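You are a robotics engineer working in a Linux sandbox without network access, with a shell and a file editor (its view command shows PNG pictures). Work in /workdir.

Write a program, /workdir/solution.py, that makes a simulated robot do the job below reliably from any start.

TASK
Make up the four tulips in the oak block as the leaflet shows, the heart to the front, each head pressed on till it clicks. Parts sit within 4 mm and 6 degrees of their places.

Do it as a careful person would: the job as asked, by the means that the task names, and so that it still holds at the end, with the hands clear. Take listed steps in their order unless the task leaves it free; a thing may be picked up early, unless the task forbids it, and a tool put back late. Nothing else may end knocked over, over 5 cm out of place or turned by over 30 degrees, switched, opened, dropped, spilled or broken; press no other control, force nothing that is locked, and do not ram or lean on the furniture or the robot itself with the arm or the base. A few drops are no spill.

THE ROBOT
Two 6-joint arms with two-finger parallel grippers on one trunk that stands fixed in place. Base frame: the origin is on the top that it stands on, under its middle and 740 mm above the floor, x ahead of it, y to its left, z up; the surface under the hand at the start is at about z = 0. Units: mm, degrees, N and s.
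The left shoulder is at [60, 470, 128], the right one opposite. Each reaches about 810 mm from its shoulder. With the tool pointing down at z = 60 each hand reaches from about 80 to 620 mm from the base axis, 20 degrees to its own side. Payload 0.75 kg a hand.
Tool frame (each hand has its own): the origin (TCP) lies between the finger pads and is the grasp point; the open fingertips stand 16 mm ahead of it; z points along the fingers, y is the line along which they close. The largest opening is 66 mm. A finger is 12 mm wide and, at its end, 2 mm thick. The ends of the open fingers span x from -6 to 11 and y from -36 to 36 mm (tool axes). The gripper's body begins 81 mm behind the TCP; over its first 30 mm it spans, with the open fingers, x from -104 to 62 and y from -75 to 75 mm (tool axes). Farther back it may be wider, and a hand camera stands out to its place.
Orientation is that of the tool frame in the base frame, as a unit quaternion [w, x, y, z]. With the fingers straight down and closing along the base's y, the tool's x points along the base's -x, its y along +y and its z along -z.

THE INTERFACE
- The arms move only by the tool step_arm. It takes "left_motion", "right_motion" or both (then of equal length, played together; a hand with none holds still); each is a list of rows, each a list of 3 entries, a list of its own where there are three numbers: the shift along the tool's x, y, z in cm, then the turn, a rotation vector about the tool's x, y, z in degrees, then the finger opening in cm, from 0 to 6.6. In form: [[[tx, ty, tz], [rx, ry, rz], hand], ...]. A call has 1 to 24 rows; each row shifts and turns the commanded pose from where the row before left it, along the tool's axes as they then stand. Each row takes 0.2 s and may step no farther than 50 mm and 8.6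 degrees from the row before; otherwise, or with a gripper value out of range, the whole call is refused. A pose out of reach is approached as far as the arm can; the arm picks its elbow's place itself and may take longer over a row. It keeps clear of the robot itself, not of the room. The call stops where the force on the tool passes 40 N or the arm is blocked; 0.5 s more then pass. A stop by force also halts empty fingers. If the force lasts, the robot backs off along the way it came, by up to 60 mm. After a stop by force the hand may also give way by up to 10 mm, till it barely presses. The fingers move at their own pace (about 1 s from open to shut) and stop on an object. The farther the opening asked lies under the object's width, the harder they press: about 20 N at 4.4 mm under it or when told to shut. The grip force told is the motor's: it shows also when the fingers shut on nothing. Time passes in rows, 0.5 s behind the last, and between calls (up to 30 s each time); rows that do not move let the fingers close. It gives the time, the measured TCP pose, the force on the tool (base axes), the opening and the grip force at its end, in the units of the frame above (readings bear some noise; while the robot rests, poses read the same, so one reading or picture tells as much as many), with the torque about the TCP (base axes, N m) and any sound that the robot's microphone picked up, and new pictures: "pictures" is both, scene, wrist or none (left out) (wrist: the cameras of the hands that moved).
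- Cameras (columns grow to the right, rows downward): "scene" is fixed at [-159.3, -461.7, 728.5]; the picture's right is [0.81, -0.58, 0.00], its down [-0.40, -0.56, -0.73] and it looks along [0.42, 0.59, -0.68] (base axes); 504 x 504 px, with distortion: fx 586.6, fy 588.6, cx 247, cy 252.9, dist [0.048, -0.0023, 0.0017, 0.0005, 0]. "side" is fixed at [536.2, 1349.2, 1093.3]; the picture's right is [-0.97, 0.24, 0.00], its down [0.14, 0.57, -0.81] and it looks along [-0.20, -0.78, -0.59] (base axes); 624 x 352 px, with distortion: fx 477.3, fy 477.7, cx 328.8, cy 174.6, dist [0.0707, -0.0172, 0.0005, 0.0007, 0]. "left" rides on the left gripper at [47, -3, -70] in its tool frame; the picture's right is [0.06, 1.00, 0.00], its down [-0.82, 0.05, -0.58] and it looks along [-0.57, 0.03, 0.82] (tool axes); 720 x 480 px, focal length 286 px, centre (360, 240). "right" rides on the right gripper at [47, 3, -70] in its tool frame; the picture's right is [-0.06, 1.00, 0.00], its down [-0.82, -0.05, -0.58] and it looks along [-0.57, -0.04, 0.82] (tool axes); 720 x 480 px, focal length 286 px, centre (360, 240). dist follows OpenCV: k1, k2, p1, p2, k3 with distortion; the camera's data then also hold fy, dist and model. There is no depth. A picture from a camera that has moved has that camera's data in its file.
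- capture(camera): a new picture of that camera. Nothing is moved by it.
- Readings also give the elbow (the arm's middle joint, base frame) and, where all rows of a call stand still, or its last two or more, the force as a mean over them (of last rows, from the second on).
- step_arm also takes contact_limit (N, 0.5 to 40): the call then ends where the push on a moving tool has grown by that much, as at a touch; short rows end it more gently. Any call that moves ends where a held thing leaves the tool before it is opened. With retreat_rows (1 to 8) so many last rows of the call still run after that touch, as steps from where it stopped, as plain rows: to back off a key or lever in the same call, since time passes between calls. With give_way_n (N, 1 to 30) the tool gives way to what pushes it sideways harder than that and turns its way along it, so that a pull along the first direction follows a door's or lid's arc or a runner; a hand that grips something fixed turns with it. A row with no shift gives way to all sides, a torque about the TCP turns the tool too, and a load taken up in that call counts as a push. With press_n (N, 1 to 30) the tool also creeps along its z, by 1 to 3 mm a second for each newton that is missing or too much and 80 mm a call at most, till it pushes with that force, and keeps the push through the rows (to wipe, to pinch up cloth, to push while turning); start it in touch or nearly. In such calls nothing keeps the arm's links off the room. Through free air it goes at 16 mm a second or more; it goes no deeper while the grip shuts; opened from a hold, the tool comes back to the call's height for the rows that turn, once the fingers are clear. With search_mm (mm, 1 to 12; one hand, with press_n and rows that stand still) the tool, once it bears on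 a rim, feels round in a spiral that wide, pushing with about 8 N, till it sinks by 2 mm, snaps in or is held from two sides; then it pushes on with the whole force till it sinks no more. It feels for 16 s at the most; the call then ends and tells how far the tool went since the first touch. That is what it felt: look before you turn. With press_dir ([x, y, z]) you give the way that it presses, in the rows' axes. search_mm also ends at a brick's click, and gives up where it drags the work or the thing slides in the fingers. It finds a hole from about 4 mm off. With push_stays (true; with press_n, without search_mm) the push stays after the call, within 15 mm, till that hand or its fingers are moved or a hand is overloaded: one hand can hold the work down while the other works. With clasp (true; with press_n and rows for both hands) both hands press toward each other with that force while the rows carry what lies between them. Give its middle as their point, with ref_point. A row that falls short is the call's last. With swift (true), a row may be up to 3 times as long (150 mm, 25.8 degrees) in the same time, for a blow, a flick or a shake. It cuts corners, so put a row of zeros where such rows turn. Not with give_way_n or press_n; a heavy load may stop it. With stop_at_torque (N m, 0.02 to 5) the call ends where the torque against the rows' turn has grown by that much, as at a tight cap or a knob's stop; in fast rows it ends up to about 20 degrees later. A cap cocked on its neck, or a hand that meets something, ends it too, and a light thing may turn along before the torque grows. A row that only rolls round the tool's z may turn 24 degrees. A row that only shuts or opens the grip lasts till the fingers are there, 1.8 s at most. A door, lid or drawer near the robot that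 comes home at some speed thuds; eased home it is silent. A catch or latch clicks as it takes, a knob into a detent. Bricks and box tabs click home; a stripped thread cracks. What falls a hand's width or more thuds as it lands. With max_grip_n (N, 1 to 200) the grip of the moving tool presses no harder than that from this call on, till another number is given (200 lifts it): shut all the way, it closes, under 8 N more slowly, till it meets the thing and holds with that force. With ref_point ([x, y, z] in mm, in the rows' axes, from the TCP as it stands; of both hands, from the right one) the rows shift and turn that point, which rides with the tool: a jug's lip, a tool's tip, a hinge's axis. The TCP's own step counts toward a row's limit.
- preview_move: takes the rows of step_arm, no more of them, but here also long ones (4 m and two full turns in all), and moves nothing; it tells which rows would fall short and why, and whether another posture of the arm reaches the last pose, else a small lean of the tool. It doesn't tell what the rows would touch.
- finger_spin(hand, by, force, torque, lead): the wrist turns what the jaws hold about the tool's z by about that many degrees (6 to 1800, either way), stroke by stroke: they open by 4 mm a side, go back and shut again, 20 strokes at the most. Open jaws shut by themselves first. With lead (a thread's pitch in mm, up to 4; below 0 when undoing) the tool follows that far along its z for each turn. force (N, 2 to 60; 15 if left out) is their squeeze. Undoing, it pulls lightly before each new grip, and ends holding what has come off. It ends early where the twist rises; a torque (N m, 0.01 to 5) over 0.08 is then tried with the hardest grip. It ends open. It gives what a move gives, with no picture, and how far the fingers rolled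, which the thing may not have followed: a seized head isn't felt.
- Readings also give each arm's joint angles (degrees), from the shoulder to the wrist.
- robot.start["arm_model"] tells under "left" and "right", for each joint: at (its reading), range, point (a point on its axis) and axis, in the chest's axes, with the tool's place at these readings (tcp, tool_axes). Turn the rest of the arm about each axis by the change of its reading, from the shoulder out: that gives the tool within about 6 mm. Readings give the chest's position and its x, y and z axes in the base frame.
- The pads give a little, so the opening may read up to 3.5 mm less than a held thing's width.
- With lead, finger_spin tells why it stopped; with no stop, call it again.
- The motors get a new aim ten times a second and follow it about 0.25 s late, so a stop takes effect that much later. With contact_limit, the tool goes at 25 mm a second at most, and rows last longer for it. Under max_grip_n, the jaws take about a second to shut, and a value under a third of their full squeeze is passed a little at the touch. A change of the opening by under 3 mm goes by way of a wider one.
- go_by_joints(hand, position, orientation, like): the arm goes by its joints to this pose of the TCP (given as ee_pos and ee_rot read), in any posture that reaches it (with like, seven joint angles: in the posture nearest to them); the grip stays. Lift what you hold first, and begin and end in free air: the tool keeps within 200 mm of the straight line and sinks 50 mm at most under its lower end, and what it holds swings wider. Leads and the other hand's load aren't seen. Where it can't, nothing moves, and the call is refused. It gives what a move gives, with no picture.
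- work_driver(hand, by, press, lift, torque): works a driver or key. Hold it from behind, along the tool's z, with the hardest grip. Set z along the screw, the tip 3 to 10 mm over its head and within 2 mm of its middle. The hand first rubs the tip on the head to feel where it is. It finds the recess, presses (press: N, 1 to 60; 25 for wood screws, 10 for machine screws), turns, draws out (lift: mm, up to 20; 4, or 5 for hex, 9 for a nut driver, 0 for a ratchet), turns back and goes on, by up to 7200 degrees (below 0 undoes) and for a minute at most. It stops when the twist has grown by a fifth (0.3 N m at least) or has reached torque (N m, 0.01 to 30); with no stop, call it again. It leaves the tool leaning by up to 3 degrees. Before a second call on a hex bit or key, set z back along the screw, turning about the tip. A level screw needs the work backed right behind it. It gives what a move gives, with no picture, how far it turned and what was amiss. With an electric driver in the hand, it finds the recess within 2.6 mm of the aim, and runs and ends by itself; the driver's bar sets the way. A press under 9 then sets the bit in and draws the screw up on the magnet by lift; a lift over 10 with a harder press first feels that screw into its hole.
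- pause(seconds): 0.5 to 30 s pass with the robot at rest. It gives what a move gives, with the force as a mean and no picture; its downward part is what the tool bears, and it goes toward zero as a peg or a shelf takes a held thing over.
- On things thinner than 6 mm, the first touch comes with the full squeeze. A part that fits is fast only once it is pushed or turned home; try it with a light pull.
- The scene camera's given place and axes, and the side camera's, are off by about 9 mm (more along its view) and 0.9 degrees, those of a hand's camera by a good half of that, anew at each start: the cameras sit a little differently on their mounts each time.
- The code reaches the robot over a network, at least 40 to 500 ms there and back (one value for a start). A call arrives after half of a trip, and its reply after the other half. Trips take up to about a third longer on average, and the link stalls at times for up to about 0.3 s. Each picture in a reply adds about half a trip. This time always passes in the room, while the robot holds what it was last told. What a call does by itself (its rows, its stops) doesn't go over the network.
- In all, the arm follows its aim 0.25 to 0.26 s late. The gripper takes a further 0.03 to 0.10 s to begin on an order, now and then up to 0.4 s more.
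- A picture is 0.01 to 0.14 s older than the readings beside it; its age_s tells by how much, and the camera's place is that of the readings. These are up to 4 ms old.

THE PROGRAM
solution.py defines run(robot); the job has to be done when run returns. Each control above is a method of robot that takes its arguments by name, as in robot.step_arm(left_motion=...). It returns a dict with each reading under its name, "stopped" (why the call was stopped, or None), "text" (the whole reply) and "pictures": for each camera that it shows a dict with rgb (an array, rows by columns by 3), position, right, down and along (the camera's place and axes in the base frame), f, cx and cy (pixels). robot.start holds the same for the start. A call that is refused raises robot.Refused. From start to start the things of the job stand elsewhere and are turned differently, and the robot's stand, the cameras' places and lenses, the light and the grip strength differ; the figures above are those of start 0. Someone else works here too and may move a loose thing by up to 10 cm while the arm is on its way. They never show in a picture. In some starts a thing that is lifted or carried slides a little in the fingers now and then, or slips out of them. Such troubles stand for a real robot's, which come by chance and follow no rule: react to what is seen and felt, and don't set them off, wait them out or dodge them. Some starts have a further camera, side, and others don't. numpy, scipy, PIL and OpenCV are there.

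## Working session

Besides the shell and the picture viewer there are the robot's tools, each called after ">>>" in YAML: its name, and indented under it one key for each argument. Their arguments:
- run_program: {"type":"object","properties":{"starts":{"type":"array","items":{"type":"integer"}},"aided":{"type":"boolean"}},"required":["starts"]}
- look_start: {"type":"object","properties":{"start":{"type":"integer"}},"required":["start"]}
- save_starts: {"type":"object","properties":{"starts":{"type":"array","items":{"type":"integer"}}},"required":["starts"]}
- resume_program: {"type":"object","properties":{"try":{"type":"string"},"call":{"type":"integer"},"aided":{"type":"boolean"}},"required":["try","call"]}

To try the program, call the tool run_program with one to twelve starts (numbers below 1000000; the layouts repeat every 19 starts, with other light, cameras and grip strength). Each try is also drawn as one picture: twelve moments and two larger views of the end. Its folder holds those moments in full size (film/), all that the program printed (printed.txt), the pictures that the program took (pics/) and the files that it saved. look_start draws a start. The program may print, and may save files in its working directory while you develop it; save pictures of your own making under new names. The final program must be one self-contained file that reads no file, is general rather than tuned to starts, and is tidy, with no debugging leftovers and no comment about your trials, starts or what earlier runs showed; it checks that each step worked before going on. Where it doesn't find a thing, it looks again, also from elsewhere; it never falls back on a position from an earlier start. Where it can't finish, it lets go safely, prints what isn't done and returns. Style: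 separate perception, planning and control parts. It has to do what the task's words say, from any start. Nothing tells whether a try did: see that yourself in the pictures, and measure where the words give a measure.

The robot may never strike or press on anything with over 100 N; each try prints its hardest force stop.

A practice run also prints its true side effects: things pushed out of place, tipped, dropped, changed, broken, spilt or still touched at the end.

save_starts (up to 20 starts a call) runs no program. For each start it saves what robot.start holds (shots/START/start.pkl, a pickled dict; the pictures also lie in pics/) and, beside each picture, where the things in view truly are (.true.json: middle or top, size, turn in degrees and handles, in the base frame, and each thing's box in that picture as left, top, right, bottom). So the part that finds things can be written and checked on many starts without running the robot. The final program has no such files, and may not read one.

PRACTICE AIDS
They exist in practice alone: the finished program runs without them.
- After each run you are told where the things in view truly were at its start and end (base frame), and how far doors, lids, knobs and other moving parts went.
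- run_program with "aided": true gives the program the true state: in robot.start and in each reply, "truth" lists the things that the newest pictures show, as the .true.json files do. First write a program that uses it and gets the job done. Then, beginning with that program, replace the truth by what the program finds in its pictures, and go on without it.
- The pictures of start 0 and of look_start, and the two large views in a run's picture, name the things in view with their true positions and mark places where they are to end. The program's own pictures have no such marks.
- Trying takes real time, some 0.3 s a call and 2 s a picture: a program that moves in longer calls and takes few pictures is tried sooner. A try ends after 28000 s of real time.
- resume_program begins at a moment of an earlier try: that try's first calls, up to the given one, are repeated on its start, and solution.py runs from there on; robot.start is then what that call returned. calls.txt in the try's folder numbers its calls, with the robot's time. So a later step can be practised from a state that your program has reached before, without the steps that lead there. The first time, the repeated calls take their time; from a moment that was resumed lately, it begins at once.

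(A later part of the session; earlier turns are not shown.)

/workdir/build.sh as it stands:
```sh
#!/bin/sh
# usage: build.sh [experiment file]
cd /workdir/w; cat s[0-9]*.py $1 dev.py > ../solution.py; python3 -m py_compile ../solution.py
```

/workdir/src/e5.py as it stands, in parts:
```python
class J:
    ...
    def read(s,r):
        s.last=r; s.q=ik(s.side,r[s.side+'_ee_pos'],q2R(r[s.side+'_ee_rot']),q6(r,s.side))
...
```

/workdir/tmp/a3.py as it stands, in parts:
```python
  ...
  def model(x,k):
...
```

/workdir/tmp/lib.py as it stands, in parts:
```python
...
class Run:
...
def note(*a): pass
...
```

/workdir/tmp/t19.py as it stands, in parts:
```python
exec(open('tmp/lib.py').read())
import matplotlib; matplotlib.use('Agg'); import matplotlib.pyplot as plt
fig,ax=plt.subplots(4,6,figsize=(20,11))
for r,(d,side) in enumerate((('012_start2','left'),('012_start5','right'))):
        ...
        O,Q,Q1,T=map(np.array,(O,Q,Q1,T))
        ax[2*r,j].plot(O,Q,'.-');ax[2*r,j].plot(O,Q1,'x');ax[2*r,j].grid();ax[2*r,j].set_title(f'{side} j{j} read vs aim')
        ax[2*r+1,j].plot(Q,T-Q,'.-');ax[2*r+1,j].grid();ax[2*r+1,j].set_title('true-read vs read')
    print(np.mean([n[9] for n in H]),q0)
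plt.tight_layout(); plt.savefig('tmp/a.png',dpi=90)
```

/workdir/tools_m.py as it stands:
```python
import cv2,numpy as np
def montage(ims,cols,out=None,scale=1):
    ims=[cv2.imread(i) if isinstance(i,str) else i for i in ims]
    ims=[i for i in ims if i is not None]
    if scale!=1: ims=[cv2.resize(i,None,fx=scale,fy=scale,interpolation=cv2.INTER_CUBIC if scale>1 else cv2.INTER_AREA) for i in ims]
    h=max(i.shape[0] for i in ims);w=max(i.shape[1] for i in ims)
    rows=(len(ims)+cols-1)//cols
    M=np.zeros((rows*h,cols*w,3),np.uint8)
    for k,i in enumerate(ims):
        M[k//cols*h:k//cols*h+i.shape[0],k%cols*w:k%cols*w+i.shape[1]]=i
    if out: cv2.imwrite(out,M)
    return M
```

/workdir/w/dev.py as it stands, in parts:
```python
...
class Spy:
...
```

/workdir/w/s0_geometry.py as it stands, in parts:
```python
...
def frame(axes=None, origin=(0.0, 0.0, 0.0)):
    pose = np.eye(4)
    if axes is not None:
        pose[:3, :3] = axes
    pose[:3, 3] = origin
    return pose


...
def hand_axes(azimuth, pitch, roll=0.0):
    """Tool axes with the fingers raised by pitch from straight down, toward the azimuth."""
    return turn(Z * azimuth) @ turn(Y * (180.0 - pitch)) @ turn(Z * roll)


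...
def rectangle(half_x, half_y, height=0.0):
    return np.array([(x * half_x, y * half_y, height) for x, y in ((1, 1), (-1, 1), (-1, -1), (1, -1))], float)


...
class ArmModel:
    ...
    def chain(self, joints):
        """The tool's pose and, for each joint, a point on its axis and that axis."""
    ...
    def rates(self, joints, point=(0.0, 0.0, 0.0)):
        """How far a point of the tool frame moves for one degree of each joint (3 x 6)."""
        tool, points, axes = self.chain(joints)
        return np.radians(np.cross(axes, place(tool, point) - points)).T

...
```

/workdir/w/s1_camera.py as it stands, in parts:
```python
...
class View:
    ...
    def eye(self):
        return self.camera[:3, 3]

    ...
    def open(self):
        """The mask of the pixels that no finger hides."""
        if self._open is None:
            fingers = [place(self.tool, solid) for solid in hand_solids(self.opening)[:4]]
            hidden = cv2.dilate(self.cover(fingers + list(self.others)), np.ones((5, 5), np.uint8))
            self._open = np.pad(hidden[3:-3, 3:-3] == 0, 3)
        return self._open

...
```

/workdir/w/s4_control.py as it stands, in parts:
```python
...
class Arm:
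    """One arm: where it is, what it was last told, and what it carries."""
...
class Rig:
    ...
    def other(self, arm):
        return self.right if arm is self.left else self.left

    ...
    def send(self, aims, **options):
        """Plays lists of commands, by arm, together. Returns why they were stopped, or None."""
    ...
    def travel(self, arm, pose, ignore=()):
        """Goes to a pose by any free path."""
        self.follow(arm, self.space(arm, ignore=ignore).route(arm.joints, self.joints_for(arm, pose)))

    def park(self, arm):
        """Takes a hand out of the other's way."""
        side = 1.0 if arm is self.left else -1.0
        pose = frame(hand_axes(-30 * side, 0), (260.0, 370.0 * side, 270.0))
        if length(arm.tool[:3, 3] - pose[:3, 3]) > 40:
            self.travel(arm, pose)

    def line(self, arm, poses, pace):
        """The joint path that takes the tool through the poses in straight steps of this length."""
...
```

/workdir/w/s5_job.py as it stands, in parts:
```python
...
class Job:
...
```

View /workdir/tmp/a.png

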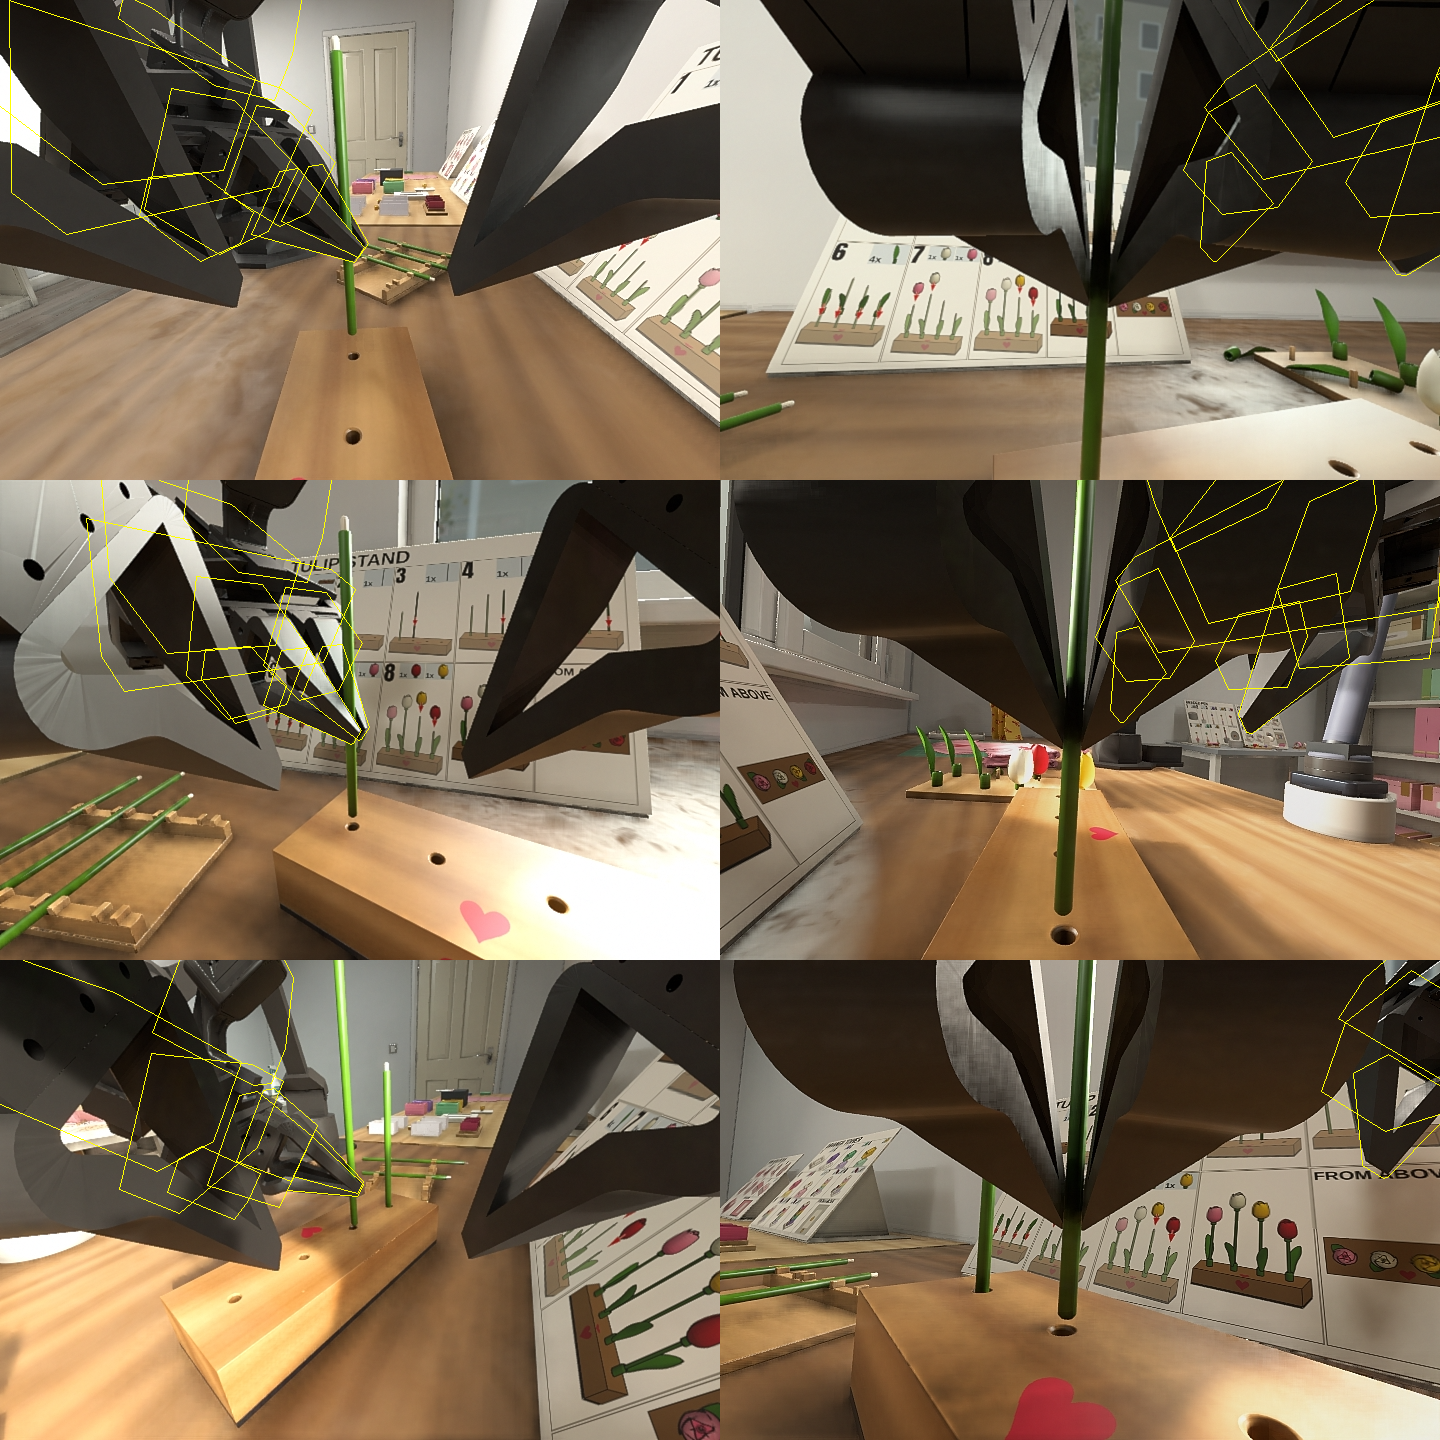

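```bash
cd /workdir; cat >> tmp/lib.py <<'E'
def plot(series,title='',size=(260,215)):
    W,H=size; im=np.full((H,W,3),255,np.uint8); xs=np.concatenate([s[0] for s in series]); ys=np.concatenate([s[1] for s in series])
    x0,x1,y0,y1=xs.min(),xs.max()+1e-6,ys.min(),ys.max()+1e-6
    f=lambda x,y:(int(8+(x-x0)/(x1-x0)*(W-16)),int(H-18-(y-y0)/(y1-y0)*(H-42)))
    cv2.line(im,f(0,y0),f(0,y1),(200,200,200)); cv2.line(im,f(x0,0),f(x1,0),(200,200,200))
    for (x,y),c in zip(series,((200,0,0),(0,0,220),(0,150,0))):
        P=[f(a,b) for a,b in zip(x,y)]
        for a,b in zip(P,P[1:]): cv2.line(im,a,b,c)
        for a in P: cv2.circle(im,a,2,c,-1)
    cv2.putText(im,title,(4,13),0,.42,(0,0,0)); cv2.putText(im,'x %.2f..%.2f y %.2f..%.2f'%(x0,x1,y0,y1),(4,H-4),0,.42,(0,0,0)); cv2.rectangle(im,(0,0),(W-1,H-1),(0,0,0))
    return im
E
python3 - <<'E'
p='/workdir/tmp/t19.py'; s=open(p).read()
s=s.replace("import matplotlib; matplotlib.use('Agg'); import matplotlib.pyplot as plt\nfig,ax=plt.subplots(4,6,figsize=(20,11))","ax={}")
a=s.index("        ax[2*r,j].plot"); b=s.index("    print(np.mean")
s=s[:a]+"        ax[2*r,j]=plot([(O,Q),(O,Q1)],f'{side} j{j} read vs aim'); ax[2*r+1,j]=plot([(Q,T-Q)],'true-read vs read')\n"+s[b:]
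s=s.replace("plt.tight_layout(); plt.savefig('tmp/a.png',dpi=90)","montage([ax[k] for k in sorted(ax)],6,'tmp/a.png')")
open(p,'w').write(s)
E
python3 tmp/t19.py
```

```text
0.9833333333333328 [ 75.13  12.62 101.3  -52.29  50.88  84.6 ]
0.7799999999999998 [ 74.81  13.69 101.52 -52.59  51.11  83.9 ]
```

View /workdir/tmp/a.png

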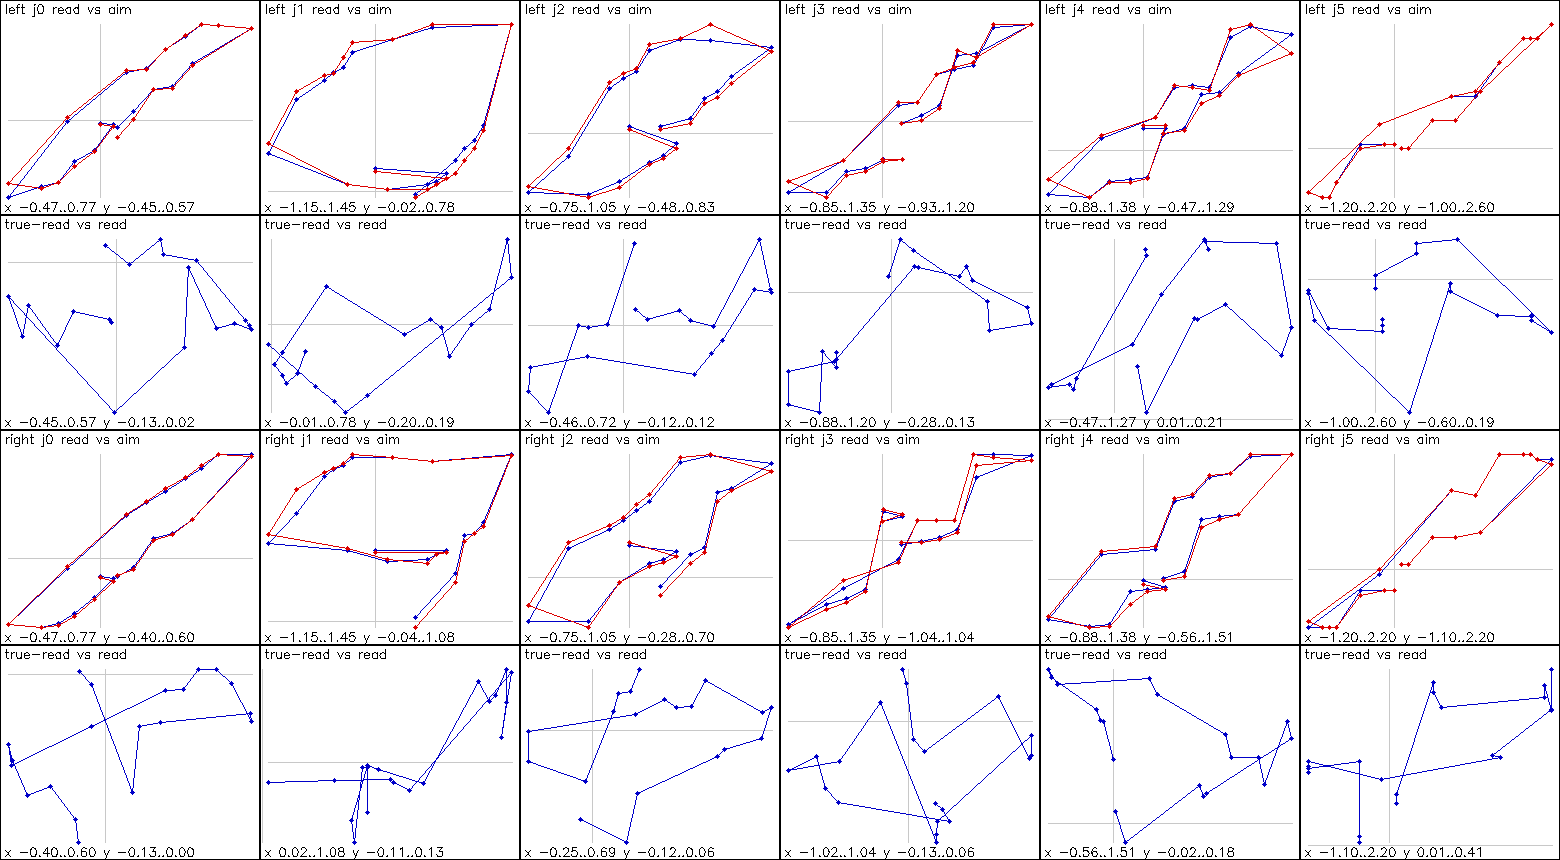

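```bash
cd /workdir; cat > tmp/t20.py <<'E'
exec(open('tmp/lib.py').read())
R=Run('012_start5'); side='right'; H=[n for n in R.notes if n[1]=='h']
for j in (1,3,4):
    h=[n for n in H if n[2]==j]; q0=h[0][4]-np.eye(6)[j]*h[0][3]; M=R.models[side]; p0=M.chain(q0)[0][:3,3]
    for n in h[:15]: print(j,'%5.2f'%n[3],np.round(n[6]-q0,2),'pos',np.round(n[8]-p0,1),'cmd',np.round(M.chain(n[4])[0][:3,3]-p0,1))
print(R.log[50]['text'])
E
python3 tmp/t20.py
```

```text
1  0.42 [ 0.    0.09  0.01 -0.3   0.11  0.  ] pos [ 0.6 -0.3 -0.2] cmd [ 0.   0.1 -3.5]
1  0.85 [ 0.01  0.43  0.01 -0.59  0.29  0.4 ] pos [ 1.3 -0.6 -2.6] cmd [ 0.1  0.2 -7.1]
1  0.95 [ 0.03  0.7  -0.02 -0.6   0.29  0.4 ] pos [ 1.2 -0.3 -4.6] cmd [ 0.1  0.2 -7.9]
1  1.05 [ 0.02  0.71 -0.02 -0.6   0.28  0.4 ] pos [ 1.3 -0.2 -4.7] cmd [ 0.1  0.2 -8.7]
1  1.15 [ 0.03  0.8  -0.01 -0.7   0.29  0.4 ] pos [ 1.3 -0.3 -5.3] cmd [ 0.1  0.2 -9.6]
1  1.45 [ 0.03  1.2  -0.05 -0.41  0.37  0.1 ] pos [ 1.  -0.3 -9. ] cmd [  0.1   0.3 -12. ]
1  0.60 [ 0.    1.19 -0.03 -0.61  0.28  0.4 ] pos [ 1.5 -0.2 -8.6] cmd [ 0.   0.2 -5. ]
1  0.17 [ 0.01  1.22 -0.08 -0.49  0.5   0.5 ] pos [ 1.4 -0.8 -8.8] cmd [ 0.   0.  -1.5]
1 -0.25 [ 0.02  1.2  -0.11 -0.3   0.49  0.  ] pos [ 1.  -0.7 -8.8] cmd [-0.  -0.1  2.1]
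1 -0.35 [ 0.01  1.12 -0.11 -0.2   0.38  0.  ] pos [ 0.9 -0.3 -8.4] cmd [-0.  -0.1  2.9]
1 -0.45 [-0.    1.06 -0.03 -0.21  0.3   0.  ] pos [ 0.8 -0.5 -8.2] cmd [-0.  -0.1  3.7]
1 -0.55 [ 0.01  1.   -0.   -0.3   0.3  -0.1 ] pos [ 0.8 -0.6 -7.8] cmd [-0.1 -0.2  4.6]
1 -0.85 [ 0.01  0.81 -0.01 -0.5   0.29  0.4 ] pos [ 1.2 -0.4 -5.8] cmd [-0.1 -0.3  7.1]
1 -1.15 [ 0.02  0.61 -0.   -0.5   0.29  0.2 ] pos [ 1.  -0.5 -4.2] cmd [-0.1 -0.4  9.5]
1 -0.30 [ 0.03  0.59 -0.03 -0.5   0.38  0.3 ] pos [ 1.1 -0.6 -3.8] cmd [-0.  -0.1  2.5]
3  0.17 [-0.01 -0.   -0.01 -0.    0.    0.  ] pos [0.2 0.1 0.1] cmd [-0.3 -0.1 -0.3]
3  0.35 [-0.01 -0.    0.   -0.    0.    0.  ] pos [ 0.2 -0.  -0. ] cmd [-0.6 -0.1 -0.7]
3  0.52 [ 0.   -0.01  0.08 -0.11 -0.01  0.2 ] pos [ 0.2 -0.1 -0.2] cmd [-1.  -0.2 -1. ]
3  0.68 [-0.    0.01  0.1  -0.1  -0.    0.2 ] pos [ 0.2 -0.3 -0.5] cmd [-1.3 -0.3 -1.3]
3  0.85 [ 0.02 -0.03  0.09  0.6   0.4   0.2 ] pos [-1.  -1.8 -1.4] cmd [-1.6 -0.3 -1.6]
3  1.35 [0.03 0.04 0.02 0.81 0.42 0.2 ] pos [-1.5 -1.8 -1.9] cmd [-2.5 -0.5 -2.6]
3  1.00 [0.03 0.05 0.01 0.81 0.42 0.2 ] pos [-1.5 -1.7 -2. ] cmd [-1.9 -0.4 -1.9]
3  0.82 [ 0.02  0.05  0.03  0.81  0.33 -0.2 ] pos [-1.5 -1.6 -2. ] cmd [-1.5 -0.3 -1.6]
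3  0.65 [ 0.04  0.08  0.02 -0.09  0.31  0.6 ] pos [ 0.  -0.9 -0.6] cmd [-1.2 -0.3 -1.2]
3  0.48 [ 0.05  0.08  0.01 -0.09  0.3   0.6 ] pos [ 0.  -0.8 -0.6] cmd [-0.9 -0.2 -0.9]
3  0.32 [ 0.06  0.09 -0.01 -0.09  0.39  0.6 ] pos [ 0.  -0.8 -0.6] cmd [-0.6 -0.1 -0.6]
3  0.15 [ 0.02  0.09  0.01 -0.49  0.31  0.6 ] pos [ 1.  -0.7  0.2] cmd [-0.3 -0.1 -0.3]
3 -0.35 [ 0.06  0.12  0.01 -0.99  0.28  0.5 ] pos [ 1.6 -0.1  0.8] cmd [0.6 0.1 0.7]
3 -0.85 [ 0.06  0.11  0.03 -1.48  0.3   0.5 ] pos [ 2.4 -0.2  1.7] cmd [1.6 0.4 1.6]
3 -0.50 [ 0.09  0.16  0.02 -1.3   0.33  0.5 ] pos [ 2.  -0.3  1.2] cmd [0.9 0.2 1. ]
4  0.19 [ 0.03  0.02  0.   -0.49  0.09  0.2 ] pos [0.8 0.  0.7] cmd [ 0.2 -0.6 -0. ]
4  0.38 [ 0.03  0.    0.08 -0.5   0.08  0.2 ] pos [ 0.8 -0.3  0.5] cmd [ 0.3 -1.3 -0. ]
4  0.55 [ 0.02  0.04  0.01 -0.39  0.78  0.1 ] pos [ 1.3 -2.4  0.3] cmd [ 0.5 -1.8 -0. ]
4  0.71 [ 0.03  0.04  0.02 -0.49  0.79  0.1 ] pos [ 1.4 -2.5  0.3] cmd [ 0.6 -2.4 -0. ]
4  0.88 [ 0.03  0.03  0.09 -0.5   0.77  0.1 ] pos [ 1.4 -2.6  0.1] cmd [ 0.8 -3.  -0.1]
4  1.38 [ 0.03  0.04  0.06 -0.51  1.56  0.1 ] pos [ 2.2 -5.   0.2] cmd [ 1.2 -4.7 -0.1]
4  1.00 [ 0.03  0.06  0.   -0.49  1.57  0.1 ] pos [ 2.1 -4.9  0.3] cmd [ 0.9 -3.4 -0.1]
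4  0.81 [ 0.03  0.08 -0.03 -0.1   1.39 -0.2 ] pos [ 1.2 -4.4 -0.3] cmd [ 0.7 -2.7 -0. ]
4  0.62 [ 0.03  0.09 -0.04 -0.11  1.37 -0.2 ] pos [ 1.3 -4.2 -0.3] cmd [ 0.5 -2.1 -0. ]
4  0.45 [ 0.03  0.09 -0.05 -0.41  1.17 -0.1 ] pos [ 1.7 -3.3  0.3] cmd [ 0.4 -1.5 -0. ]
4  0.29 [ 0.02  0.11 -0.09 -0.39  1.1   0.  ] pos [ 1.7 -3.1  0.4] cmd [ 0.3 -1.  -0. ]
4  0.12 [ 0.05  0.12 -0.09 -0.39  0.59  0.2 ] pos [ 1.  -1.2  0.2] cmd [ 0.1 -0.4 -0. ]
4 -0.38 [ 0.06  0.13 -0.1  -0.39  0.57  0.2 ] pos [ 0.9 -1.   0.2] cmd [-0.3  1.3  0. ]
4 -0.88 [ 0.07  0.13 -0.09 -0.38 -0.22  0.3 ] pos [0.1 1.6 0.2] cmd [-0.8  3.   0.1]
4 -0.50 [ 0.07  0.14 -0.11 -0.39 -0.24  0.4 ] pos [0.1 1.9 0.2] cmd [-0.4  1.7  0. ]
time_s: 45.5
left_ee_pos: [258.5, 372.1, 269.9]
left_ee_rot: [0.005, 0.256, 0.967, -0.006]
left_force: [1.0, -0.4, 0.3]
left_wrist_torque: [0.05, 0.0, -0.01]
left_gripper_width: 65.9
left_finger_force: 0.1
left_joint angles: [25.8, -25.9, 0.0, 107.1, 0.5, 98.1, -3.9]
left_elbow: [-9.0, 507.3, 422.9]
right_ee_pos: [302.1, -43.2, 140.7]
right_ee_rot: [0.382, -0.163, 0.909, 0.047]
right_force: [-1.0, -4.1, 2.4]
right_wrist_torque: [0.03, 0.06, 0.04]
right_gripper_width: 65.9
right_finger_force: 0.2
right_joint angles: [74.5, 13.2, 0.0, 101.5, -51.3, 50.0, 83.3]
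right_elbow: [91.0, -347.2, 406.7]
right joints allow a turn about the tool's z of: [90.0, -250.0]
chest position: [-0.2, 0.1, 128.1]
chest axes: [[1.0, 0.0, 0.0], [0.0, 1.0, 0.0], [0.0, 0.0, 1.0]]
```

```bash
cd /workdir; cat > tmp/t21.py <<'E'
exec(open('tmp/lib.py').read())
R=Run('012_start5'); side='right'; H=[n for n in R.notes if n[1]=='h']; M=R.models[side]
A=[];B=[]
for n in H:
    tau=0
    for r in R.log[n[0]-1:n[0]+1]:
        T,P,ax=M.chain(n[6]); tau=tau-(np.array(r[side+'_force'])@np.degrees(M.rates(n[6]))/1000+ax@np.array(r[side+'_wrist_torque']))/2
    A.append(n[4]-n[6]); B.append(tau)
A=np.array(A);B=np.array(B)
for j in range(6):
    c=np.polyfit(A[:,j],B[:,j],1); print(j,c,'resid deg',np.std(B[:,j]-np.polyval(c,A[:,j]))/c[0],'tau range',B[:,j].min(),B[:,j].max())
for n,a,b in zip(H,A,B):
    if n[2] in(3,4): print(n[2],'%5.2f'%n[3],a,b)
E
python3 tmp/t21.py
```

```text
0 [1.56 0.25] resid deg 0.33234364222098517 tau range -1.2365651119836145 1.3817032113804881
1 [1.27 0.42] resid deg 0.3681756744169605 tau range -2.315441743683766 1.4645340435918177
2 [ 3.05 -0.01] resid deg 0.35736029618433285 tau range -2.9708509131259193 2.333443174512782
3 [ 0.44 -0.22] resid deg 0.529500619819929 tau range -0.7580938721415136 0.483241284946645
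4 [1.29 0.22] resid deg 0.4200542105769249 tau range -1.550946124669582 1.570905522502649
5 [ 0.03 -0.  ] resid deg 1.1442961476464923 tau range -0.07611374043760569 0.06177217486226688
3  0.17 [ 0.01  0.    0.01  0.18 -0.    0.  ] [ 0.27  0.39 -0.36 -0.07 -0.38 -0.02]
3  0.35 [ 0.01  0.   -0.    0.35 -0.    0.  ] [0.28 0.68 0.45 0.18 0.02 0.  ]
3  0.52 [-0.    0.01 -0.08  0.62  0.01 -0.2 ] [-0.16  0.9   1.16  0.26  0.3  -0.03]
3  0.68 [ 0.   -0.01 -0.1   0.78  0.   -0.2 ] [-0.14  0.64  0.96  0.18  0.26 -0.04]
3  0.85 [-0.02  0.03 -0.09  0.25 -0.4  -0.2 ] [ 1.04 -0.33 -2.08 -0.45 -0.97 -0.02]
3  1.35 [-0.03 -0.04 -0.02  0.54 -0.42 -0.2 ] [ 0.55  0.06 -0.7  -0.01 -0.67  0.03]
3  1.00 [-0.03 -0.05 -0.01  0.19 -0.42 -0.2 ] [-0.16  0.33  0.29  0.02 -0.15 -0.03]
3  0.82 [-0.02 -0.05 -0.03  0.01 -0.33  0.2 ] [ 0.22 -0.09 -1.14 -0.26 -0.82 -0.02]
3  0.65 [-0.04 -0.08 -0.02  0.74 -0.31 -0.6 ] [ 0.73  0.47 -0.28 -0.01 -0.33 -0.04]
3  0.48 [-0.05 -0.08 -0.01  0.57 -0.3  -0.6 ] [ 0.33  0.11 -0.86 -0.22 -0.42 -0.01]
3  0.32 [-0.06 -0.09  0.01  0.41 -0.39 -0.6 ] [ 0.46  0.1  -0.85 -0.18 -0.46 -0.01]
3  0.15 [-0.02 -0.09 -0.01  0.64 -0.31 -0.6 ] [ 0.17  0.88  0.79  0.16 -0.02 -0.08]
3 -0.35 [-0.06 -0.12 -0.01  0.64 -0.28 -0.5 ] [ 0.56  0.42 -0.37 -0.08 -0.51 -0.05]
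3 -0.85 [-0.06 -0.11 -0.03  0.63 -0.3  -0.5 ] [ 0.3   0.8   0.87  0.23  0.06 -0.06]
3 -0.50 [-0.09 -0.16 -0.02  0.8  -0.33 -0.5 ] [-0.09  0.65  0.77  0.32  0.02  0.05]
3 -0.33 [-0.1  -0.14 -0.07  0.98 -0.31 -0.7 ] [-0.47  0.73  1.2   0.34  0.28  0.05]
3 -0.15 [-0.11 -0.16 -0.09  1.15 -0.31 -0.7 ] [-0.3   0.56  0.97  0.3   0.2   0.04]
3  0.02 [-0.09 -0.16 -0.09  0.32 -0.41 -0.1 ] [ 0.58 -0.33 -1.59 -0.32 -0.69  0.  ]
3  0.18 [-0.09 -0.17 -0.03  0.48 -0.43 -0.1 ] [ 0.44 -0.75 -1.6  -0.36 -0.51  0.01]
3  0.00 [-0.08 -0.17 -0.01  0.3  -0.42 -0.1 ] [ 0.47 -0.07 -1.11 -0.17 -0.55  0.03]
4  0.19 [-0.03 -0.02 -0.    0.49  0.1  -0.2 ] [-0.22  0.78  0.93  0.16  0.52 -0.03]
4  0.38 [-0.03 -0.   -0.08  0.5   0.3  -0.2 ] [-0.42  0.55  1.2   0.19  0.73 -0.04]
4  0.55 [-0.02 -0.04 -0.01  0.39 -0.24 -0.1 ] [ 0.7  -0.13 -1.21 -0.31 -0.49 -0.04]
4  0.71 [-0.03 -0.04 -0.02  0.49 -0.08 -0.1 ] [ 0.03  0.81  1.    0.24  0.35 -0.03]
4  0.88 [-0.03 -0.03 -0.09  0.5   0.11 -0.1 ] [-0.14  0.54  0.65  0.13  0.29 -0.02]
4  1.38 [-0.03 -0.04 -0.06  0.51 -0.18 -0.1 ] [ 0.59  0.04 -1.34 -0.28 -0.61  0.  ]
4  1.00 [-0.03 -0.06 -0.    0.49 -0.57 -0.1 ] [ 0.81  0.04 -1.19 -0.16 -0.58  0.04]
4  0.81 [-0.03 -0.08  0.03  0.1  -0.58  0.2 ] [ 0.23  0.1  -0.61 -0.05 -0.67  0.03]
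4  0.62 [-0.03 -0.09  0.04  0.11 -0.75  0.2 ] [ 0.25  0.11 -0.58 -0.06 -0.66  0.02]
4  0.45 [-0.03 -0.09  0.05  0.41 -0.71  0.1 ] [ 0.41  0.18 -0.51 -0.11 -0.7  -0.02]
4  0.29 [-0.02 -0.11  0.09  0.39 -0.81  0.  ] [ 0.63  0.6  -0.48 -0.07 -0.77 -0.03]
4  0.12 [-0.05 -0.12  0.09  0.39 -0.47 -0.2 ] [-0.11  0.84  0.51  0.1  -0.29 -0.03]
4 -0.38 [-0.06 -0.13  0.1   0.39 -0.95 -0.2 ] [ 0.88  0.11 -1.36 -0.21 -1.    0.01]
4 -0.88 [-0.07 -0.13  0.09  0.38 -0.66 -0.3 ] [ 0.35  0.57  0.61  0.21 -0.21 -0.03]
4 -0.50 [-0.07 -0.14  0.11  0.39 -0.26 -0.4 ] [ 0.47 -0.1  -0.95 -0.18 -0.39  0.01]
4 -0.31 [-0.07 -0.14  0.1   0.38 -0.08 -0.4 ] [ 0.16  0.43  0.23  0.08  0.12 -0.  ]
4 -0.12 [-0.09 -0.19  0.1   0.4  -0.23 -0.2 ] [-0.17  0.2   0.26  0.01  0.24  0.  ]
4  0.05 [-0.11 -0.19  0.05  0.42 -0.13 -0.2 ] [-0.26  0.69  0.54  0.11  0.15  0.02]
4  0.21 [-0.08 -0.2   0.04  0.4   0.05 -0.2 ] [-0.56  1.09  1.61  0.31  0.52 -0.04]
4  0.00 [-0.06 -0.2  -0.02  0.48 -0.1  -0.3 ] [-0.61  0.71  1.48  0.27  0.54 -0.02]
```

```bash
cd /workdir; cat > w/x_hyst.py <<'E'


def experiment(robot):
    job=Job(robot); rig=job.rig; T=job.table; L,R=rig.arms
    A=R; s=-1
    rig.park(rig.other(A))
    rig.travel(A,frame(hand_axes(-20*s,45),(300,40*s,150)))
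    base=A.read.copy(); e=np.eye(6)[5]
    for var,d in enumerate((0,.8,2.,5.)):
      for j in range(5):
        F=Arm.FRICTION[j]; q0=base; m=[.3,.3,.3,.5,.5,1.][j]
        up=[0,.5*F,F,F+.33*m,F+.66*m,F+m,F+2*m]
        seq=up[1:]+[2*m-u for u in up]+[-F-m]+[-m+u for u in up[:5]]+[0]
        for o in seq:
            aim=q0.copy(); aim[j]+=o
            rig.send({A:[aim+d*e,aim-d*e,aim]})
            note('h',j,o,aim.copy(),var,A.read.copy(),np.array(Spy.last[A.side+'_force']),np.array(Spy.last[A.side+'_ee_pos']))
E
./build.sh x_hyst.py; cat > tmp/t22.py <<'E'
exec(open('tmp/lib.py').read())
R=Run(sys.argv[1]); H=[n for n in R.notes if n[1]=='h']; ims=[]
for var in sorted({n[5] for n in H}):
    for j in range(5):
        h=[n for n in H if n[2]==j and n[5]==var]; q0=h[0][4]-np.eye(6)[j]*h[0][3]; Q=np.array([n[6]-q0 for n in h]); O=np.array([n[3] for n in h])
        print(var,j,'std others',(Q.std(0)*(1-np.eye(6)[j])),'mean',Q.mean(0),'F std',np.std([n[7] for n in h],0)); ims.append(plot([(O,Q[:,j])],f'{var} j{j}'))
montage(ims,5,'tmp/a.png')
E
```

```text
(no output)
```

>>> run_program:
  starts: [5]

```text
start 5: the program ran to its end; ended at 500 s after 402 calls; force stops 0; side effects: none; picture: runs/013_start5/film.png
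truly, at the start (base frame, mm): oak block middle [363.0, 60.0, 22.0], turned -105.0 degrees; short stem middle [355.0, 259.0, 21.0], turned -83.0 degrees; tulip leaf middle [414.0, -195.0, 51.0], turned -108.0 degrees; longest stem middle [345.0, 338.0, 21.0], turned -83.0 degrees; tulip leaf middle [385.0, -283.0, 12.0], turned -13.0 degrees; long stem middle [340.0, 378.0, 21.0], turned -83.0 degrees; tulip leaf middle [476.0, -216.0, 51.0], turned -108.0 degrees; shortest stem middle [350.0, 299.0, 21.0], turned -83.0 degrees; tulip leaf middle [456.0, -279.0, 51.0], turned -108.0 degrees; pink tulip head middle [255.0, -212.0, 39.0], turned 72.0 degrees; white tulip head middle [355.0, -183.0, 39.0], turned -47.0 degrees; yellow tulip head middle [276.0, -149.0, 39.0], turned 72.0 degrees; red tulip head middle [318.0, -248.0, 39.0], turned -39.0 degrees; peg board middle [360.0, -211.0, 13.0], turned -108.0 degrees; leaflet middle [610.0, 118.0, 133.0], turned -91.0 degrees; stem rest middle [345.0, 319.0, 12.0], turned -83.0 degrees
truly, at the end (base frame, mm): oak block middle [363.0, 60.0, 22.0], turned -105.0 degrees; short stem middle [355.0, 259.0, 21.0], turned -83.0 degrees; tulip leaf middle [414.0, -195.0, 51.0], turned -108.0 degrees; longest stem middle [345.0, 338.0, 21.0], turned -83.0 degrees; tulip leaf middle [385.0, -283.0, 12.0], turned -13.0 degrees; long stem middle [340.0, 378.0, 21.0], turned -83.0 degrees; tulip leaf middle [476.0, -216.0, 51.0], turned -108.0 degrees; shortest stem middle [350.0, 299.0, 21.0], turned -83.0 degrees; tulip leaf middle [456.0, -279.0, 51.0], turned -108.0 degrees; pink tulip head middle [255.0, -212.0, 39.0], turned 72.0 degrees; white tulip head middle [355.0, -183.0, 39.0], turned -47.0 degrees;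 yellow tulip head middle [276.0, -149.0, 39.0], turned 72.0 degrees; red tulip head middle [318.0, -248.0, 39.0], turned -39.0 degrees; peg board middle [360.0, -211.0, 13.0], turned -108.0 degrees; stem rest middle [345.0, 319.0, 12.0], turned -83.0 degrees; leaflet middle [610.0, 118.0, 133.0], turned -91.0 degrees
```

```bash
cd /workdir; python3 tmp/t22.py 013_start5
```

```text
0 0 std others [0.   0.05 0.06 0.04 0.05 0.07] mean [ 0.21  0.05  0.11 -0.59  0.18  0.43] F std [0.83 1.93 0.81]
0 1 std others [0.02 0.   0.06 0.15 0.04 0.2 ] mean [ 0.05  0.71  0.1  -0.44  0.32  0.18] F std [1.5  4.64 2.59]
0 2 std others [0.02 0.01 0.   0.18 0.09 0.29] mean [ 0.03  0.49  0.17 -0.52  0.27  0.3 ] F std [1.65 5.15 1.97]
0 3 std others [0.03 0.03 0.06 0.   0.05 0.14] mean [ 0.07  0.42 -0.03 -0.18  0.29  0.1 ] F std [0.78 2.63 1.07]
0 4 std others [0.02 0.01 0.04 0.08 0.   0.1 ] mean [ 0.03  0.39 -0.04 -0.41  0.58  0.09] F std [0.84 2.39 1.02]
1 0 std others [0.   0.01 0.02 0.1  0.04 0.17] mean [ 0.2   0.37 -0.01 -0.55  0.28  0.01] F std [0.87 1.96 0.97]
1 1 std others [0.02 0.   0.03 0.12 0.05 0.15] mean [ 0.03  0.76 -0.   -0.54  0.26  0.1 ] F std [1.47 5.06 1.95]
1 2 std others [0.02 0.02 0.   0.14 0.07 0.16] mean [ 0.08  0.5   0.2  -0.51  0.31  0.06] F std [1.13 3.36 1.38]
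1 3 std others [0.02 0.03 0.04 0.   0.08 0.2 ] mean [ 0.09  0.43  0.04 -0.29  0.29  0.13] F std [0.68 1.76 0.75]
1 4 std others [0.01 0.02 0.04 0.13 0.   0.19] mean [ 0.07  0.39  0.05 -0.5   0.54  0.01] F std [0.9  2.56 1.06]
2 0 std others [0.   0.01 0.01 0.1  0.04 0.15] mean [ 0.21  0.38  0.   -0.48  0.29 -0.13] F std [0.71 2.65 0.89]
2 1 std others [0.03 0.   0.04 0.11 0.08 0.18] mean [ 0.07  0.69  0.08 -0.61  0.24  0.06] F std [1.18 5.05 1.97]
2 2 std others [0.03 0.02 0.   0.14 0.04 0.22] mean [ 0.05  0.48  0.25 -0.53  0.22  0.01] F std [1.43 4.13 1.34]
2 3 std others [0.04 0.03 0.03 0.   0.08 0.27] mean [ 0.1   0.44  0.04 -0.2   0.28 -0.14] F std [0.81 2.92 1.09]
2 4 std others [0.02 0.01 0.01 0.15 0.   0.22] mean [ 0.07  0.39  0.1  -0.52  0.46 -0.1 ] F std [0.82 2.51 0.91]
3 0 std others [0.   0.01 0.02 0.15 0.06 0.24] mean [ 0.19  0.38  0.09 -0.56  0.21 -0.08] F std [0.72 2.44 0.82]
3 1 std others [0.05 0.   0.02 0.14 0.07 0.21] mean [ 0.03  0.72  0.11 -0.55  0.2  -0.07] F std [1.35 4.74 2.1 ]
3 2 std others [0.03 0.03 0.   0.18 0.04 0.24] mean [ 0.06  0.5   0.32 -0.48  0.16 -0.14] F std [1.09 4.31 1.91]
3 3 std others [0.03 0.03 0.05 0.   0.08 0.2 ] mean [ 0.06  0.44  0.12 -0.23  0.21 -0.19] F std [0.74 2.88 1.17]
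3 4 std others [0.01 0.01 0.01 0.11 0.   0.17] mean [ 0.07  0.39  0.11 -0.53  0.46 -0.05] F std [0.64 1.33 0.85]
```

View /workdir/tmp/a.png

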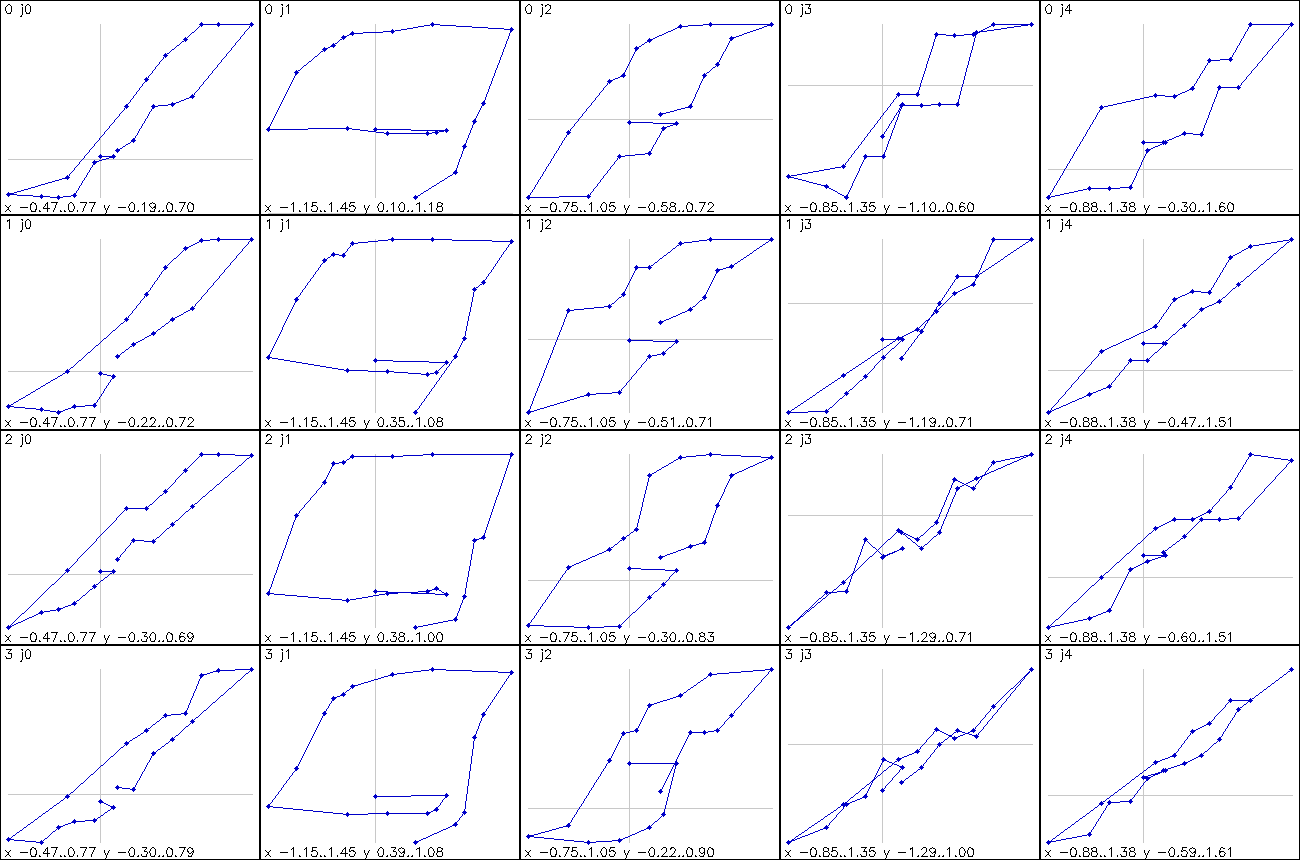

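```bash
cd /workdir; cat > w/x_hyst.py <<'E'


def experiment(robot):
    job=Job(robot); rig=job.rig; T=job.table; L,R=rig.arms
    A=R; s=-1
    rig.park(rig.other(A))
    rig.travel(A,frame(hand_axes(-20*s,45),(300,40*s,150)))
    base=A.read.copy()-np.array([0,.4,0,0,0,0]); E=np.eye(6)
    V=[[],[.3*E[1],-.3*E[1]],[.12*E[1],-.12*E[1]]*2,[.08*E[0],-.08*E[0]]*2,[.5*E[1],-.3*E[1],.15*E[1],-.08*E[1]],[.8*E[5],-.8*E[5]],
       [-E[3]-E[4]],[3*E[5]],[.6*E[1]],[.12*E[1],-.12*E[1]]*5,[.8*E[5],-.8*E[5]]+[.12*E[1],-.12*E[1]]*2,[.4*E[5],-.4*E[5]]*3,[.15*E[2],-.15*E[2]]*3]
    for var,D in enumerate(V):
        rnd=np.random.default_rng(1)
        for k in range(20):
            aim=base+rnd.uniform(-.5,.5,6)*(0,0,0,1,1,0)
            rig.send({A:[aim+d for d in D]+[aim]})
            note('h',var,aim.copy(),A.read.copy(),np.array(Spy.last[A.side+'_force']),np.array(Spy.last[A.side+'_ee_pos'])-A.model.chain(aim)[0][:3,3],base)
E
./build.sh x_hyst.py; cat > tmp/t22.py <<'E'
exec(open('tmp/lib.py').read())
R=Run(sys.argv[1]); H=[n for n in R.notes if n[1]=='h']
for var in sorted({n[2] for n in H}):
    h=[n for n in H if n[2]==var][1:]; D=np.array([n[4]-n[3] for n in h]); A=np.array([n[3] for n in h]); S=np.sign(np.diff(A,axis=0))
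    fr=[np.polyfit(S[:,j],D[1:,j],1)[0] for j in(3,4)]
    print(var,'std',D.std(0),'mean',D.mean(0),'fric',np.round(fr,2),'rest',np.round([np.std(D[1:,j]-f*S[:,j]) for j,f in zip((3,4),fr)],2),'pos',np.std([n[6] for n in h],0),'F',np.std([n[5] for n in h],0))
E
```

```text
(no output)
```

>>> run_program:
  starts: [5]
  aided: true

```text
start 5: the program ran to its end; ended at 398 s after 262 calls; force stops 0; side effects: none; picture: runs/014_start5/film.png
truly, at the start (base frame, mm): oak block middle [363.0, 60.0, 22.0], turned -105.0 degrees; short stem middle [355.0, 259.0, 21.0], turned -83.0 degrees; tulip leaf middle [414.0, -195.0, 51.0], turned -108.0 degrees; longest stem middle [345.0, 338.0, 21.0], turned -83.0 degrees; tulip leaf middle [385.0, -283.0, 12.0], turned -13.0 degrees; long stem middle [340.0, 378.0, 21.0], turned -83.0 degrees; tulip leaf middle [476.0, -216.0, 51.0], turned -108.0 degrees; shortest stem middle [350.0, 299.0, 21.0], turned -83.0 degrees; tulip leaf middle [456.0, -279.0, 51.0], turned -108.0 degrees; pink tulip head middle [255.0, -212.0, 39.0], turned 72.0 degrees; white tulip head middle [355.0, -183.0, 39.0], turned -47.0 degrees; yellow tulip head middle [276.0, -149.0, 39.0], turned 72.0 degrees; red tulip head middle [318.0, -248.0, 39.0], turned -39.0 degrees; peg board middle [360.0, -211.0, 13.0], turned -108.0 degrees; leaflet middle [610.0, 118.0, 133.0], turned -91.0 degrees; stem rest middle [345.0, 319.0, 12.0], turned -83.0 degrees
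truly, at the end (base frame, mm): oak block middle [363.0, 60.0, 22.0], turned -105.0 degrees; short stem middle [355.0, 259.0, 21.0], turned -83.0 degrees; tulip leaf middle [414.0, -195.0, 51.0], turned -108.0 degrees; longest stem middle [345.0, 338.0, 21.0], turned -83.0 degrees; tulip leaf middle [385.0, -283.0, 12.0], turned -13.0 degrees; long stem middle [340.0, 378.0, 21.0], turned -83.0 degrees; tulip leaf middle [476.0, -216.0, 51.0], turned -108.0 degrees; shortest stem middle [350.0, 299.0, 21.0], turned -83.0 degrees; tulip leaf middle [456.0, -279.0, 51.0], turned -108.0 degrees; pink tulip head middle [255.0, -212.0, 39.0], turned 72.0 degrees; white tulip head middle [355.0, -183.0, 39.0], turned -47.0 degrees; yellow tulip head middle [276.0, -149.0, 39.0], turned 72.0 degrees; red tulip head middle [318.0, -248.0, 39.0], turned -39.0 degrees; peg board middle [360.0, -211.0, 13.0], turned -108.0 degrees; stem rest middle [345.0, 319.0, 12.0], turned -83.0 degrees; leaflet middle [610.0, 118.0, 133.0], turned -91.0 degrees
```

```bash
cd /workdir; python3 tmp/t22.py 014_start5
```

```text
0 std [0.03 0.01 0.03 0.26 0.24 0.18] mean [ 0.03  0.38  0.04 -0.5   0.18  0.25] fric [-0.18 -0.18] rest [0.18 0.15] pos [0.54 0.73 0.45] F [1.02 2.93 1.04]
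1 std [0.06 0.01 0.04 0.2  0.17 0.25] mean [ 0.06  0.37  0.03 -0.48  0.22  0.24] fric [-0.09 -0.13] rest [0.18 0.12] pos [0.46 0.6  0.4 ] F [0.84 2.54 1.1 ]
2 std [0.02 0.01 0.03 0.22 0.18 0.23] mean [-0.03  0.37 -0.04 -0.53  0.28  0.27] fric [-0.12 -0.09] rest [0.19 0.14] pos [0.36 0.57 0.42] F [0.73 2.27 0.94]
3 std [0.04 0.03 0.04 0.26 0.22 0.23] mean [-0.09  0.3   0.15 -0.53  0.11  0.11] fric [-0.05 -0.14] rest [0.27 0.17] pos [0.35 0.75 0.49] F [0.84 3.1  1.19]
4 std [0.04 0.01 0.03 0.19 0.16 0.25] mean [-0.12  0.29  0.16 -0.46  0.02 -0.03] fric [-0.05 -0.1 ] rest [0.18 0.12] pos [0.44 0.59 0.46] F [0.97 3.16 1.26]
5 std [0.01 0.02 0.05 0.16 0.15 0.21] mean [-0.15  0.3   0.16 -0.36  0.08 -0.27] fric [-0.05 -0.1 ] rest [0.15 0.11] pos [0.27 0.5  0.32] F [0.79 2.07 1.11]
6 std [0.03 0.02 0.04 0.13 0.15 0.12] mean [-0.18  0.35  0.07 -0.62 -0.26 -0.07] fric [-0.04 -0.08] rest [0.13 0.13] pos [0.35 0.58 0.3 ] F [1.01 2.67 0.73]
7 std [0.02 0.02 0.03 0.14 0.18 0.24] mean [-0.18  0.39  0.07 -0.49 -0.01  0.34] fric [-0.01 -0.13] rest [0.14 0.12] pos [0.25 0.62 0.38] F [0.68 2.74 1.14]
8 std [0.03 0.02 0.04 0.16 0.16 0.23] mean [-0.25  0.48  0.03 -0.39 -0.02 -0.09] fric [-0.02 -0.1 ] rest [0.16 0.13] pos [0.35 0.54 0.4 ] F [0.82 2.7  0.99]
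9 std [0.03 0.01 0.04 0.12 0.2  0.17] mean [-0.26  0.47  0.08 -0.43  0.05 -0.08] fric [-0.04 -0.11] rest [0.1  0.18] pos [0.34 0.6  0.29] F [0.83 2.66 0.97]
10 std [0.04 0.03 0.04 0.12 0.13 0.2 ] mean [-0.29  0.41  0.07 -0.35  0.03 -0.25] fric [-0.05 -0.07] rest [0.11 0.11] pos [0.37 0.41 0.33] F [0.74 2.6  0.94]
11 std [0.03 0.01 0.03 0.18 0.14 0.21] mean [-0.31  0.39  0.05 -0.43 -0.   -0.23] fric [-0.03 -0.09] rest [0.18 0.12] pos [0.42 0.46 0.35] F [0.87 2.29 1.01]
12 std [0.02 0.03 0.13 0.17 0.18 0.21] mean [-0.31  0.43 -0.16 -0.21  0.14 -0.43] fric [-0.07 -0.12] rest [0.16 0.09] pos [0.27 0.64 0.43] F [0.75 3.31 1.08]
```

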